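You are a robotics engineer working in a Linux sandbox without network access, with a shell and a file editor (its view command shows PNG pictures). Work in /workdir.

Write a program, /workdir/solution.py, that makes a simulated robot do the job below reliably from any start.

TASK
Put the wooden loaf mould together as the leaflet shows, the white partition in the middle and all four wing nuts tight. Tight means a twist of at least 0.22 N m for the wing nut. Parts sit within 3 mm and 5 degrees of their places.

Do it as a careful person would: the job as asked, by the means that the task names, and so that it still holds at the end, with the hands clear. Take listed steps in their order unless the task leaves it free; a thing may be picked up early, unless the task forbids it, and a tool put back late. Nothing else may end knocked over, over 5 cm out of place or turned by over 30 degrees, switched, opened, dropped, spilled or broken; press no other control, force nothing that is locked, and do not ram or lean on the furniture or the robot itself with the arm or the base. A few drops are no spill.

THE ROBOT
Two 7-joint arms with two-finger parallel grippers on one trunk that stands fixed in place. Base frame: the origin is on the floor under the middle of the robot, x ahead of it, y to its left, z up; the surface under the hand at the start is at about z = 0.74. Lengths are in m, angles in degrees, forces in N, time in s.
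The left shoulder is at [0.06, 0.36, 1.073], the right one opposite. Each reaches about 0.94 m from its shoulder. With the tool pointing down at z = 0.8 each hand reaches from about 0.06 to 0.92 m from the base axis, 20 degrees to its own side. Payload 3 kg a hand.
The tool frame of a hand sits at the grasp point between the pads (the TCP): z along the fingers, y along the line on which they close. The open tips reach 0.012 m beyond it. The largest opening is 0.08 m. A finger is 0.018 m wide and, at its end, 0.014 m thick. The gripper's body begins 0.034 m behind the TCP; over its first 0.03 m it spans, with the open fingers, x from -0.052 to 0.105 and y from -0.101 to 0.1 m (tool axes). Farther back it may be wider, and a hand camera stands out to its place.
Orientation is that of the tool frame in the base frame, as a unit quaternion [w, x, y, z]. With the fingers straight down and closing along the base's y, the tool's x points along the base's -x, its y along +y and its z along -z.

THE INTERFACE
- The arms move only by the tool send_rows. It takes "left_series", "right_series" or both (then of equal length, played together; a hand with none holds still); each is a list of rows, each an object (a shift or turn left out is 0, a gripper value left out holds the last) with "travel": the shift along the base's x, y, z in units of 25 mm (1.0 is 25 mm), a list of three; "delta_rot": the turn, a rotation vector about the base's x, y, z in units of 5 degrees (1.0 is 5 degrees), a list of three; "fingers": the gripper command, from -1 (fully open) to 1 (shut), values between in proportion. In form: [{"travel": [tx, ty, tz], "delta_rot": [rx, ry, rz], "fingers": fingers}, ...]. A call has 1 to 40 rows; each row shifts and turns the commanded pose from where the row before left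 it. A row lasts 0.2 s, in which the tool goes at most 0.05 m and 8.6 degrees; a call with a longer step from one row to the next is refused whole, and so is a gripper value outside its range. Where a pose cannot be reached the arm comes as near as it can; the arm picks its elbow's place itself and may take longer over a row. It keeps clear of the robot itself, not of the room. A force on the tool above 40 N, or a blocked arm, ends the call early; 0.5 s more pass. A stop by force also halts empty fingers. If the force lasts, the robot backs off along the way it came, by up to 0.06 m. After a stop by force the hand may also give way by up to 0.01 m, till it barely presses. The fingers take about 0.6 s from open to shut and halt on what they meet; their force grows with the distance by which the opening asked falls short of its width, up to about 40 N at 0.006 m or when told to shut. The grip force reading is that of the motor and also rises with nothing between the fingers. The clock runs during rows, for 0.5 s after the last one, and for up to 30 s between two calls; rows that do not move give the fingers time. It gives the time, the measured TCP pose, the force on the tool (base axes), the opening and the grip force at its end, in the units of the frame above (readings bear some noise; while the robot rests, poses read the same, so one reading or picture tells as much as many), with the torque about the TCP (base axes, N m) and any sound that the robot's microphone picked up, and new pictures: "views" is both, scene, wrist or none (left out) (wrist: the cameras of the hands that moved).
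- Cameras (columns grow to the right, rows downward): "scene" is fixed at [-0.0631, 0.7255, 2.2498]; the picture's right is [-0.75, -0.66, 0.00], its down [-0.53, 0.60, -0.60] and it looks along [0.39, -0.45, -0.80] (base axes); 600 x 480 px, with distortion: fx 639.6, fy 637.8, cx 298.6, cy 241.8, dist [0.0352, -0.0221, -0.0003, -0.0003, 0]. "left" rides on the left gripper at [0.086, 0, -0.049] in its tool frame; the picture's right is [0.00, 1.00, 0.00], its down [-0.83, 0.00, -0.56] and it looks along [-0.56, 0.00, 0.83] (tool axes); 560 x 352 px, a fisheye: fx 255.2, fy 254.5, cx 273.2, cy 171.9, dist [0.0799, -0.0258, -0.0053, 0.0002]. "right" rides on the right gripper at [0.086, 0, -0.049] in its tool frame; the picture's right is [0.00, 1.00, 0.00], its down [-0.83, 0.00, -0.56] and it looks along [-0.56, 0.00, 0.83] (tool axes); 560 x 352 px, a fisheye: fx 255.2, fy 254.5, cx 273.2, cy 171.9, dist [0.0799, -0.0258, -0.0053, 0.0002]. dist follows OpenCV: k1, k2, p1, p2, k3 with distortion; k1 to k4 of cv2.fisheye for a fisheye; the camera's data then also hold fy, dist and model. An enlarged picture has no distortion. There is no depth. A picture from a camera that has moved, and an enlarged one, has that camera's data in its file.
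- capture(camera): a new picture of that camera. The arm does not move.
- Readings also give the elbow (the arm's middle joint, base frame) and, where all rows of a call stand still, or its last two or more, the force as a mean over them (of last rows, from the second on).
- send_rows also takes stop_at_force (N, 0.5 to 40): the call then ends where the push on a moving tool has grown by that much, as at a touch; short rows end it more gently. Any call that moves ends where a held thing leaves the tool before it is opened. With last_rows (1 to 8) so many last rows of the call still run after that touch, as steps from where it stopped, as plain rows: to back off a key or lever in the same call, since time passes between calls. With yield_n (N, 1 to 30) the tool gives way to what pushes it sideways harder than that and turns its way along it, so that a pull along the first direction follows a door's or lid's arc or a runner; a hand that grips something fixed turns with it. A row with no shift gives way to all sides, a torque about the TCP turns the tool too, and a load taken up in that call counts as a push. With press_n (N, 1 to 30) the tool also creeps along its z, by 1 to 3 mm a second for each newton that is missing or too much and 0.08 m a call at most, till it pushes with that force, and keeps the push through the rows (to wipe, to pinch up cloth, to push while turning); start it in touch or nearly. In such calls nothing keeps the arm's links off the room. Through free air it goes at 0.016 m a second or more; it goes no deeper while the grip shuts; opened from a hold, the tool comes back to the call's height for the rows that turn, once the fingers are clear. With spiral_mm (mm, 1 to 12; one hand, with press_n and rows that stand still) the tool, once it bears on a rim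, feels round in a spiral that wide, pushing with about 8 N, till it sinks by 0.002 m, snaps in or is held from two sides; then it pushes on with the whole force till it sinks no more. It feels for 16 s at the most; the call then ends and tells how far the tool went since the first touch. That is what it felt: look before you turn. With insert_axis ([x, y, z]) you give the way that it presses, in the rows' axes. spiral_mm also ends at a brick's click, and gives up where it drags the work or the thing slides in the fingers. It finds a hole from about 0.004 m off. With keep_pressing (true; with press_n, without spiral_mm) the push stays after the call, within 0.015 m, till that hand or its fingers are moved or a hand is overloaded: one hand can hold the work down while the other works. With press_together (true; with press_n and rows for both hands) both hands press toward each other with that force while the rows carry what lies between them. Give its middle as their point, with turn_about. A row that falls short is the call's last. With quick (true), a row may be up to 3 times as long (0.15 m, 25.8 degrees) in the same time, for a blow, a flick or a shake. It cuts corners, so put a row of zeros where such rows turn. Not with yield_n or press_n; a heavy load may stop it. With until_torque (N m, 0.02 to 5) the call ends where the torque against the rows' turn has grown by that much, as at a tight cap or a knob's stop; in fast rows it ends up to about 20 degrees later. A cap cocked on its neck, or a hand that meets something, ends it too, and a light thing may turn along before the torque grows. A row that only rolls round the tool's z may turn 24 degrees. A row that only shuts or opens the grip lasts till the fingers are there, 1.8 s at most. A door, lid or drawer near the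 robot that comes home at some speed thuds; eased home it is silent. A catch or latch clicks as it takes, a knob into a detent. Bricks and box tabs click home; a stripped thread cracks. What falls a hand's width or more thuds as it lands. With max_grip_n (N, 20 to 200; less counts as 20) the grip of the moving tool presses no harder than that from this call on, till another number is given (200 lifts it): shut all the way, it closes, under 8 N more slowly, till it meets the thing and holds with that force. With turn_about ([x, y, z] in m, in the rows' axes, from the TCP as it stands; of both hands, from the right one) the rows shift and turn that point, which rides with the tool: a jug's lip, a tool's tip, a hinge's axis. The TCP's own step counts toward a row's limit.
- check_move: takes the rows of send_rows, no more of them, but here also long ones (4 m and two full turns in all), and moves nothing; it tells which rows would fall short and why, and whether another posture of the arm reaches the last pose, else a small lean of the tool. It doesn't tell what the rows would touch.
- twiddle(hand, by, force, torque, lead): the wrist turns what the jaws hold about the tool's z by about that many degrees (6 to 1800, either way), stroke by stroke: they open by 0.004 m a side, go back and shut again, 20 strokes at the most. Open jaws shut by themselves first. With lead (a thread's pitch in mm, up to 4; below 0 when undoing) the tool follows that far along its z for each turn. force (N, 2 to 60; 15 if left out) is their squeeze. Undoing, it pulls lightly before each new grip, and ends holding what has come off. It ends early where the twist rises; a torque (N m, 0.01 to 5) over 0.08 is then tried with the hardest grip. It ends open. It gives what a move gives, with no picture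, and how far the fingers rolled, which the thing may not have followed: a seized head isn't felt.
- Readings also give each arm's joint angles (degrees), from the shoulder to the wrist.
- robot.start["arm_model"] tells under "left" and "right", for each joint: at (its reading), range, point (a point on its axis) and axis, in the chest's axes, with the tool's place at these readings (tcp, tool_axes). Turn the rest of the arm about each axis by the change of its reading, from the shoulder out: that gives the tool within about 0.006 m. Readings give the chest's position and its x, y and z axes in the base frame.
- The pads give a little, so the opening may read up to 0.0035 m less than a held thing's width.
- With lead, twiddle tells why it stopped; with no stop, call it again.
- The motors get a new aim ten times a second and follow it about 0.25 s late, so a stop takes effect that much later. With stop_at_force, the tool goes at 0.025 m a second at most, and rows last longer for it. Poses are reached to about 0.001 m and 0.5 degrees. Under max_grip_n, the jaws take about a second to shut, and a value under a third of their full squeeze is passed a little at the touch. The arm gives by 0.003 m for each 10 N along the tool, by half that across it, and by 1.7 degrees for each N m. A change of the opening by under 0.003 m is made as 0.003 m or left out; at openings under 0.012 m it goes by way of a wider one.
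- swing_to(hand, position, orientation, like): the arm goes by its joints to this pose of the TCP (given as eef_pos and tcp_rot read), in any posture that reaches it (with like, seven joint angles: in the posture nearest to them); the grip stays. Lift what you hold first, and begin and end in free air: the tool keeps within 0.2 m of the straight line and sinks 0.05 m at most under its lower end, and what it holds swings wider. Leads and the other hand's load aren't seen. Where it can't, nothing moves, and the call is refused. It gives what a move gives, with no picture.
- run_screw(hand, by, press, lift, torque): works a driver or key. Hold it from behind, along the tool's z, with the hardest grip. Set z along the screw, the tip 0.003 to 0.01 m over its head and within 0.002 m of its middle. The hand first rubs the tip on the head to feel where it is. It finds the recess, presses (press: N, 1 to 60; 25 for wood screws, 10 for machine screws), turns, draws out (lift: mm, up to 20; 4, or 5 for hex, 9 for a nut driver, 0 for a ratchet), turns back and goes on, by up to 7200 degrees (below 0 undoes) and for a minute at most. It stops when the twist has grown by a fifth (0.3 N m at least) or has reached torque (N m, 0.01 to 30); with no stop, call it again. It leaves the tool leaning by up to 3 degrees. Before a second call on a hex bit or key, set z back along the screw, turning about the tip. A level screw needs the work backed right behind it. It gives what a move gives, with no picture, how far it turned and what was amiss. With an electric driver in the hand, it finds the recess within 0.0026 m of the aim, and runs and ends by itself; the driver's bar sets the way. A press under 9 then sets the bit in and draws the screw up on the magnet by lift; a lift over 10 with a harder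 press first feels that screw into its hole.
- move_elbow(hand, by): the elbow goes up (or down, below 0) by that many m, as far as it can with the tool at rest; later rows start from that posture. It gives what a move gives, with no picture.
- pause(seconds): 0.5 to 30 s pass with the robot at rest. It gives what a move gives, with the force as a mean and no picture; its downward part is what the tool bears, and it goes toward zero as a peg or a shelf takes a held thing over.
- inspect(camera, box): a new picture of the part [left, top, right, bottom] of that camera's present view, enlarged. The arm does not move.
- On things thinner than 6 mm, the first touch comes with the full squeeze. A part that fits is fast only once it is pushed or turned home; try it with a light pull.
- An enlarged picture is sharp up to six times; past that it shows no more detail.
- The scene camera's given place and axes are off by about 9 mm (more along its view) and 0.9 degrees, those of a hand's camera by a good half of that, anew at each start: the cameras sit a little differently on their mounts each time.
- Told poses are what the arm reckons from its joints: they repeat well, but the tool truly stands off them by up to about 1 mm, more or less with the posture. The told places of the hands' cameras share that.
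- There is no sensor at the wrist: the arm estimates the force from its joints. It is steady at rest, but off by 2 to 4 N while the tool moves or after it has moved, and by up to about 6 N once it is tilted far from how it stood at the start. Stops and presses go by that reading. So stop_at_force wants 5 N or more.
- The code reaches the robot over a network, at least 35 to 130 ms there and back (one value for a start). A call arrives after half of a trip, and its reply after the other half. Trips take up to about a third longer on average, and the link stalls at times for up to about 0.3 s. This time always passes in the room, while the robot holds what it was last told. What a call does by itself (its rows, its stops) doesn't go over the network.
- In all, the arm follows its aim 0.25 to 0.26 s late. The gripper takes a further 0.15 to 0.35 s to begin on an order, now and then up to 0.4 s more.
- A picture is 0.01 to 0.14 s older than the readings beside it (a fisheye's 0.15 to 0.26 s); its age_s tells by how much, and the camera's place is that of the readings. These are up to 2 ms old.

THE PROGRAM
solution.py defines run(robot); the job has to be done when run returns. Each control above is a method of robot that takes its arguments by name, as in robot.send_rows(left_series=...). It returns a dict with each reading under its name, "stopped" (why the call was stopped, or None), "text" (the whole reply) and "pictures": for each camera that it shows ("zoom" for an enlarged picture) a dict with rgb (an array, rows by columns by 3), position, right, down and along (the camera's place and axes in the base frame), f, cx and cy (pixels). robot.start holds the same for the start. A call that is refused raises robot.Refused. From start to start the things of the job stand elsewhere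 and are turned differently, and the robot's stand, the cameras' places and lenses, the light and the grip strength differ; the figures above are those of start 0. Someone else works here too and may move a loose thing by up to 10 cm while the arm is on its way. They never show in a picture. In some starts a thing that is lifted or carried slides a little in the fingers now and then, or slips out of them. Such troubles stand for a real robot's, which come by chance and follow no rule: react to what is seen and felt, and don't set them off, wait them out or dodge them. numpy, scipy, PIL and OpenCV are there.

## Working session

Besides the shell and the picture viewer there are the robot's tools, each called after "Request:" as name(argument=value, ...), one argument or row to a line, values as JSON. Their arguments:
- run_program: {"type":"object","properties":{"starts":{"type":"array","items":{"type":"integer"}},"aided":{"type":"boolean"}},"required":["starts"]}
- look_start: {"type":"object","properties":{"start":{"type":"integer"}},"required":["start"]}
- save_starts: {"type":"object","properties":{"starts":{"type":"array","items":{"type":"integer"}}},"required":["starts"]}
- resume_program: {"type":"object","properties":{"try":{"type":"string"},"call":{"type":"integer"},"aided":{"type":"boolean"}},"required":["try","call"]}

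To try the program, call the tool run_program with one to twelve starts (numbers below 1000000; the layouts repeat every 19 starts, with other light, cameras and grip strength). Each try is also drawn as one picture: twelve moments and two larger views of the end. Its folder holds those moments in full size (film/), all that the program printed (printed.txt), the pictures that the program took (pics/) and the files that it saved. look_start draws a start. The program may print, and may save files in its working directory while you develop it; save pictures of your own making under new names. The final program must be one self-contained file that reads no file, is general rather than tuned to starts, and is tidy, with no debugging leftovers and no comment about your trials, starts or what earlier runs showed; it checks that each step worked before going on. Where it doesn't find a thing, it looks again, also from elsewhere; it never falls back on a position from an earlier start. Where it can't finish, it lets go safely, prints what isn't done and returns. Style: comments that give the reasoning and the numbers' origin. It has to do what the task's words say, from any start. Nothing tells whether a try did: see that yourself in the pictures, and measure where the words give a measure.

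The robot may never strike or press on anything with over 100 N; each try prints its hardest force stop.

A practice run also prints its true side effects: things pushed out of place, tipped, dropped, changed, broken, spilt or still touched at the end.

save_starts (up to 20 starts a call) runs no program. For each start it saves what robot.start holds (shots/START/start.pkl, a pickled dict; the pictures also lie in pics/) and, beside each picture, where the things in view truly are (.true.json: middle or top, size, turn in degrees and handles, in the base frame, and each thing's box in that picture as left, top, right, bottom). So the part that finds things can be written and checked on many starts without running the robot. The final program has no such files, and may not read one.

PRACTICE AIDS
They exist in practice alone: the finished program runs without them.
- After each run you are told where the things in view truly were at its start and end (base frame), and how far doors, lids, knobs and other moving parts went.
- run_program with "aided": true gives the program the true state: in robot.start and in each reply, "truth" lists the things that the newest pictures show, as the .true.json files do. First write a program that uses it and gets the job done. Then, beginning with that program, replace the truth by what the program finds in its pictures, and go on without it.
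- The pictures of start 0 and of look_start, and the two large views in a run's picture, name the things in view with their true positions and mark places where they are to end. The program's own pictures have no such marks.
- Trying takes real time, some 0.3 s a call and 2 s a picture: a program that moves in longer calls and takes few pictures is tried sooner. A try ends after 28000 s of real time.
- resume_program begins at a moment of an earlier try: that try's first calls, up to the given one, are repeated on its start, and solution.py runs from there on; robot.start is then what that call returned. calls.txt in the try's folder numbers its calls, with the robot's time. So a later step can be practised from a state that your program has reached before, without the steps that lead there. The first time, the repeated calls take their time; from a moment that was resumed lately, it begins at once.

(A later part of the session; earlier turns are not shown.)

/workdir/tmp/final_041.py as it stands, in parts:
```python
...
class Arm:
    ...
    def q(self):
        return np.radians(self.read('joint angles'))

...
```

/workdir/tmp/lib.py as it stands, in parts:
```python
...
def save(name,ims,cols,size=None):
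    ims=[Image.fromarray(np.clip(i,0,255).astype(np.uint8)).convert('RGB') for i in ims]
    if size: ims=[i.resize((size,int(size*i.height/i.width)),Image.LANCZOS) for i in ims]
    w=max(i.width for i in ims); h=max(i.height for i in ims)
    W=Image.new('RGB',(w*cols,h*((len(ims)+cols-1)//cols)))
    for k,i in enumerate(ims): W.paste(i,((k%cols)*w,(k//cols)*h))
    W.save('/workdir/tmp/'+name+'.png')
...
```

View /workdir/tmp/a.png

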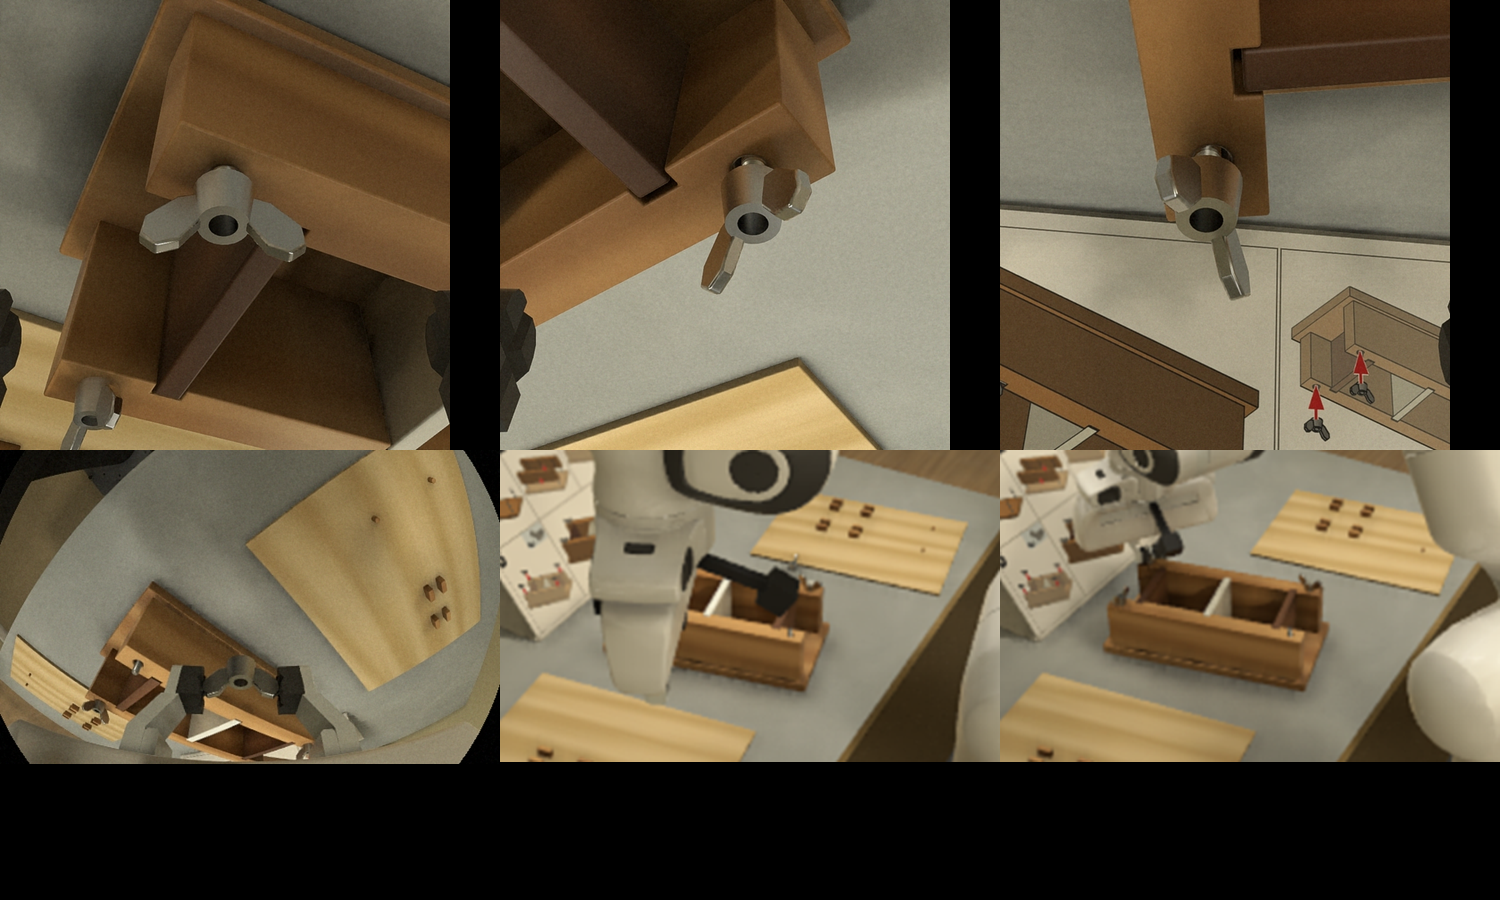

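```bash
cd /workdir; cmp solution.py tmp/final_041.py && cat > solution.py <<'E'
def run(robot):
    rows = [{"travel": [0, 1, 0], "delta_rot": [0, 0, 0]}] * 12
    robot.send_rows(left_series=rows, views="both")
    robot.inspect(camera="scene", box=[200, 140, 420, 320])
E
grep -c . runs/041_start114091/calls.txt; awk '$2>1560 && $2<1900' runs/041_start114091/calls.txt | awk '{print $4}' | uniq -c | tr '\n' ';' | cut -c1-1500
```

```text
1217
      1 send_rows;      1 pause;      1 capture;      4 send_rows;      1 pause;      1 inspect;     12 send_rows;      1 pause;      1 inspect;      1 send_rows;      1 pause;      1 inspect;      1 send_rows;      1 pause;      1 inspect;     32 send_rows;      2 pause;      1 send_rows;      2 pause;      1 send_rows;      2 pause;      1 send_rows;      2 pause;      1 send_rows;      2 pause;      1 send_rows;      2 pause;      1 send_rows;      2 pause;     12 send_rows;      2 pause;      1 send_rows;      2 pause;      1 send_rows;      2 pause;      1 send_rows;      2 pause;      1 send_rows;      2 pause;      1 send_rows;      2 pause;      1 send_rows;      2 pause;      1 send_rows;      2 pause;      1 send_rows;      2 pause;      1 send_rows;      2 pause;      5 send_rows;      1 pause;      1 inspect;      1 send_rows;      1 pause;      1 inspect;      1 send_rows;      1 pause;      1 inspect;     17 send_rows;      1 pause;      1 inspect;      1 send_rows;      1 pause;      1 inspect;      1 send_rows;      1 pause;      1 inspect;      8 send_rows;      1 pause;      1 inspect;      9 send_rows;      1 pause;      1 inspect;      1 send_rows;      1 pause;      1 inspect;      1 send_rows;      1 pause;      1 inspect;      2 send_rows;
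```

Request:
resume_program(
  try="041_start114091",
  call=1217,
)

```text
start 114091: the program ran to its end; ended at 2145 s after 2 calls; force stops 0; side effects: none; picture: runs/042_start114091/film.png
truly, at the start (base frame, m): studded base board middle [0.53, 0.145, 0.786], turned 14.0 degrees; grooved side middle [0.491, 0.34, 0.779], turned -168.0 degrees; end wall middle [0.56, 0.445, 0.779], turned -81.0 degrees; grooved side middle [0.504, -0.122, 0.779], turned 11.0 degrees; end wall middle [0.508, -0.198, 0.779], turned -81.0 degrees; loaf partition middle [0.519, -0.267, 0.779], turned -81.0 degrees; wing nut middle [0.366, 0.374, 0.746], turned 158.0 degrees; wing nut middle [0.469, 0.432, 0.752], turned -28.0 degrees; wing nut middle [0.347, -0.246, 0.752], turned 15.0 degrees; wing nut middle [0.385, -0.314, 0.752], turned -155.0 degrees; right mould parts board middle [0.468, -0.199, 0.749], turned -81.0 degrees; left mould parts board middle [0.525, 0.409, 0.749], turned -81.0 degrees; loaf mould leaflet middle [0.848, 0.067, 0.873], turned -88.0 degrees
truly, at the end (base frame, m): studded base board middle [0.528, 0.146, 0.786], turned 13.0 degrees; grooved side middle [0.515, 0.197, 0.79], turned -167.0 degrees; end wall middle [0.62, 0.169, 0.79], turned 14.0 degrees; grooved side middle [0.539, 0.096, 0.79], turned 13.0 degrees; end wall middle [0.434, 0.123, 0.79], turned -167.0 degrees; loaf partition middle [0.527, 0.146, 0.79], turned 14.0 degrees; wing nut middle [0.401, 0.169, 0.833], turned 174.0 degrees; wing nut middle [0.631, 0.223, 0.833], turned -88.0 degrees; wing nut middle [0.425, 0.068, 0.833], turned 177.0 degrees; wing nut middle [0.655, 0.122, 0.833], turned -9.0 degrees
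```

```bash
cd /workdir; cp tmp/final_041.py solution.py; cmp solution.py runs/041_start20900/solution.py && echo same as the tried file; python - <<'E'
import numpy as np
D={
20900:"613 -55 -35|642 -12 145,581 -98 -35|532 -1 145,690 -109 -35|611 -55 -35|546 55,486 -31,679 -166,739 -80",
32551:"478 -84 1|477 -31 -179,478 -136 1|382 -83 -179,573 -84 -180|477 -84 -180|360 -33,596 -30,361 -137,597 -134",
44200:"632 -62 -142|599 -22 -142,663 -103 38|706 -3 -142,556 -122 38|631 -62 -142|508 -95,693 52,572 -176,757 -30",
55848:"644 -13 -34|672 31 146,614 -56 -34|562 40 146,722 -67 146|643 -12 146|517 9,575 96,771 -35,714 -121",
67496:"559 89 80|609 79 80,507 98 -100|576 183 80,542 -6 80|558 88 -101|529 214,631 196,589 -37,487 -18",
79145:"622 -49 88|569 -49 -92,674 -52 88|624 46 -92,618 -146 88|622 -51 -92|677 67,573 70,567 -166,671 -169",
90793:"611 71 -96|662 65 84,558 76 -96|619 166 -96,600 -26 84|610 70 84|674 183,571 194,547 -41,650 -52",
102442:"639 6 -11|648 58 169,628 -45 -11|544 26 -11,732 -11 -11|638 7 -11|533 80,765 34,513 -22,745 -68",
114091:"528 146 13|515 197 -167,539 96 13|620 169 14,434 123 -167|527 146 14|401 169,631 223,425 68,655 122",
125739:"652 25 174|657 77 174,646 -27 -6|747 16 174,556 34 -6|651 25 174|540 89,775 65,764 -39,530 -14",
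137388:"592 85 86|539 88 -94,644 81 86|599 180 86,585 -11 -94|591 84 -94|548 207,652 199,532 -29,636 -36",
149022:"698 57 -86|750 60 94,646 53 -86|691 152 94,703 -39 94|698 56 94|638 172,742 178,654 -64,758 -57"}
for k,s in D.items():
    g=[[np.array(p.split(),float) for p in q.split(',')] for q in s.split('|')]
    b=g[0][0]; n=np.array(g[4])-b[:2]
    # the base's heading, finer than the whole degrees told, from its four studs
    best=min(np.arange(-.6,.61,.05)+b[2],key=lambda a:((np.abs(n@np.array([[np.cos(np.radians(a)),-np.sin(np.radians(a))],[np.sin(np.radians(a)),np.cos(np.radians(a))]]))-[118,52])**2).sum())
    a=np.radians(best); R=np.array([[np.cos(a),-np.sin(a)],[np.sin(a),np.cos(a)]])
    out=[]
    for grp,seat in zip(g[1:],([0,52],[96,0],[0,0],[118,52])):
        out.append(max(np.linalg.norm(np.abs((p[:2]-b[:2])@R)-seat) for p in grp))
    ang=max(abs((p[2]-b[2]+90)%180-90) for grp in g[1:4] for p in grp)
    print(k,'mm side/wall/partition/nut',np.round(out,1),'deg',ang)
E
grep -n -i -E "\blog\(|dump\(|keep\(|\bst\(|open\(|pickle|truth|trial|debug|checkpoint|start [0-9]" solution.py | head; grep -n "print(" solution.py; grep -c slipped runs/041_*/printed.txt | tr '\n' ' '; cat runs/041_*/printed.txt | sort | uniq -c
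```

```text
same as the tried file
20900 mm side/wall/partition/nut [2.2 2.5 2.  1.2] deg 0.0
32551 mm side/wall/partition/nut [1.1 2.2 1.  0.9] deg 1.0
44200 mm side/wall/partition/nut [1.3 1.4 1.  1. ] deg 0.0
55848 mm side/wall/partition/nut [1.3 2.1 1.4 0.8] deg 0.0
67496 mm side/wall/partition/nut [1.4 0.5 1.4 0.7] deg 1.0
79145 mm side/wall/partition/nut [1.7 1.8 2.  0.7] deg 0.0
90793 mm side/wall/partition/nut [1.3 1.9 1.4 0.8] deg 0.0
102442 mm side/wall/partition/nut [1.5 2.  1.4 0.4] deg 0.0
114091 mm side/wall/partition/nut [1.1 1.8 1.  0.7] deg 1.0
125739 mm side/wall/partition/nut [0.7 1.1 1.  0.9] deg 0.0
137388 mm side/wall/partition/nut [1.3 0.9 1.4 0.7] deg 0.0
149022 mm side/wall/partition/nut [0.5 1.5 1.  0.8] deg 0.0
167:            self.blurred[blur] = cv2.GaussianBlur(np.log(self.rgb + np.float32(20)), (0, 0), blur)
323:def in_the_open(view, points, others=(), fingers=True):
360:        keep = in_the_open(view, pose(points), others, fingers)
709:            seen = in_the_open(view, points.reshape(-1, 3), others).reshape(steep.shape) & steep
748:        views = sorted(views, key=lambda view: np.linalg.norm(view.p - middle) - in_the_open(view, middle[None])[0])[:7]
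941:        seen = in_the_open(view, points, screens(others, wall)) & ((unit(view.p - points) * normals).sum(1) > 0.3)
2462:            print(f'{trouble}; looking again')
2470:        print(trouble)
2472:    print('not done: ' + left if left else 'the mould is put together')
runs/041_start102442/printed.txt:0 runs/041_start114091/printed.txt:3 runs/041_start125739/printed.txt:5 runs/041_start137388/printed.txt:0 runs/041_start149022/printed.txt:1 runs/041_start20900/printed.txt:0 runs/041_start32551/printed.txt:2 runs/041_start44200/printed.txt:0 runs/041_start55848/printed.txt:0 runs/041_start67496/printed.txt:3 runs/041_start79145/printed.txt:1 runs/041_start90793/printed.txt:2       1 a nut is not where it seemed to be; looking again
      2 the end wall has slid in the fingers; looking again
      1 the end wall slipped out of the fingers; looking again
     12 the mould is put together
     15 the nut slipped out of the fingers; looking again
      1 the partition slipped out of the fingers; looking again
```

```bash
cd /workdir; python - <<'E'
from PIL import Image
import glob
S=[20900,32551,44200,55848,67496,79145,90793,102442,114091,125739,137388,149022]
W=Image.new('RGB',(1600,1050))
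for k,s in enumerate(S):
    f=sorted(glob.glob('runs/%s_start%d/film/*.png'%('042' if s==114091 else '041',s)))[-1]
    i=Image.open(f).convert('RGB'); i=i.crop((120,50,520,400)); W.paste(i,(k%4*400,k//4*350))
W.save('tmp/a.png')
E
```

```text
(no output)
```

View /workdir/tmp/a.png

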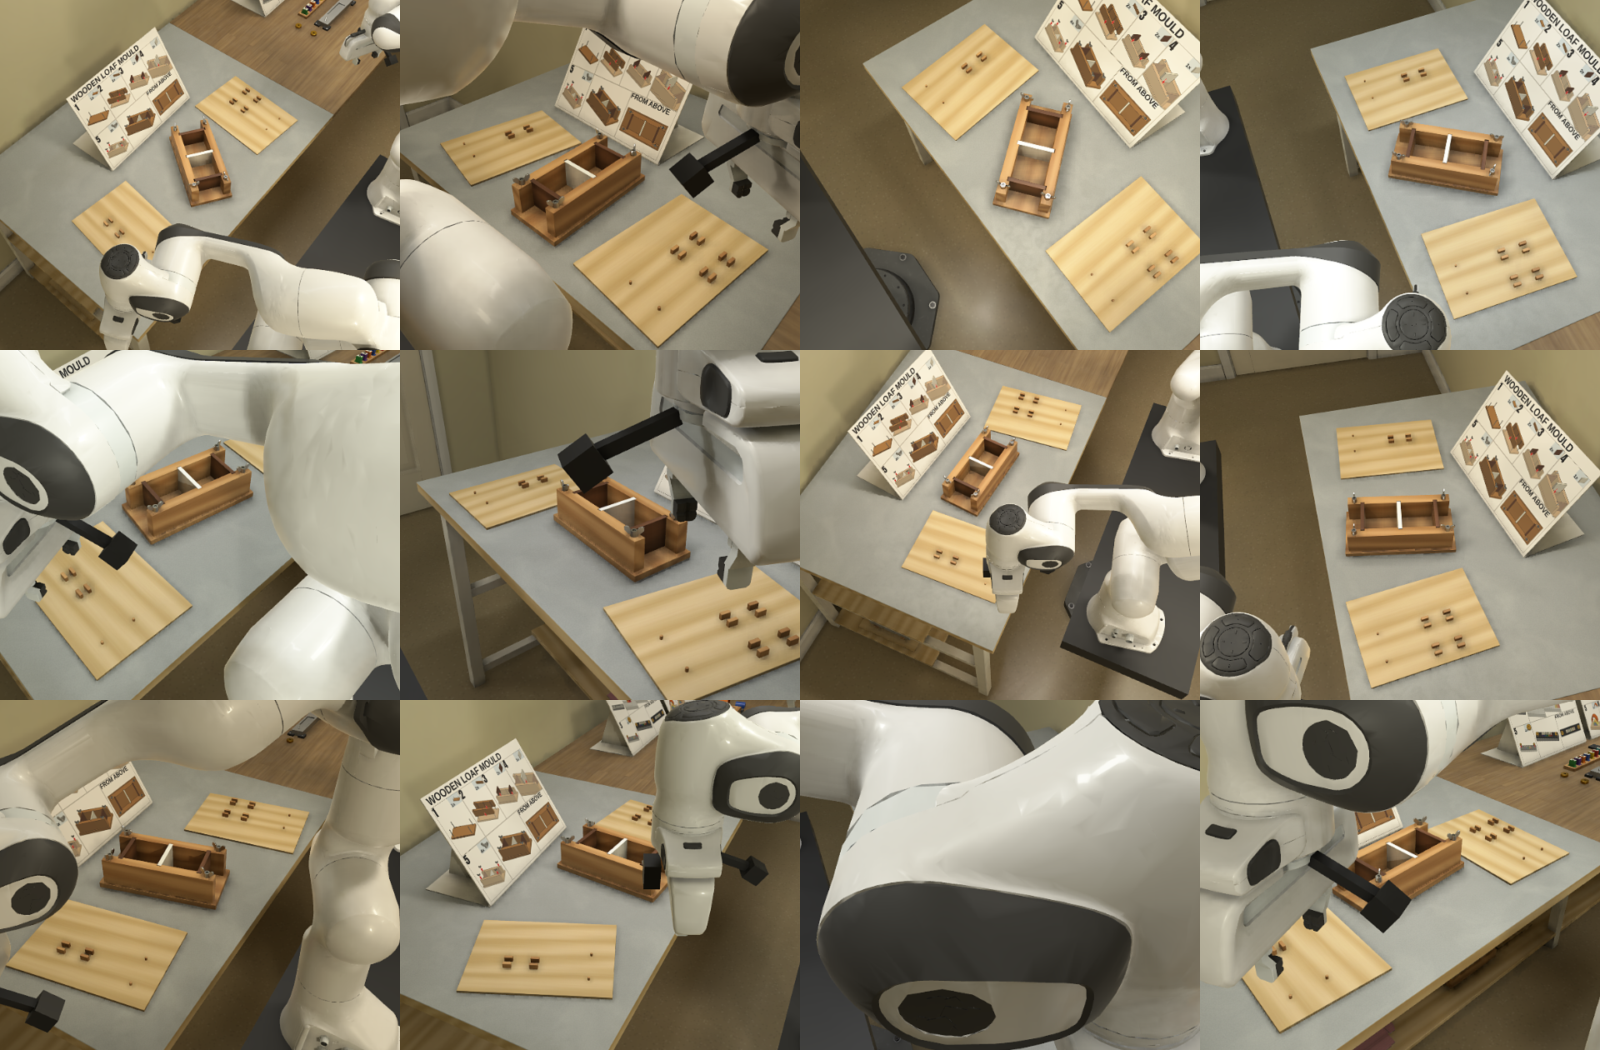

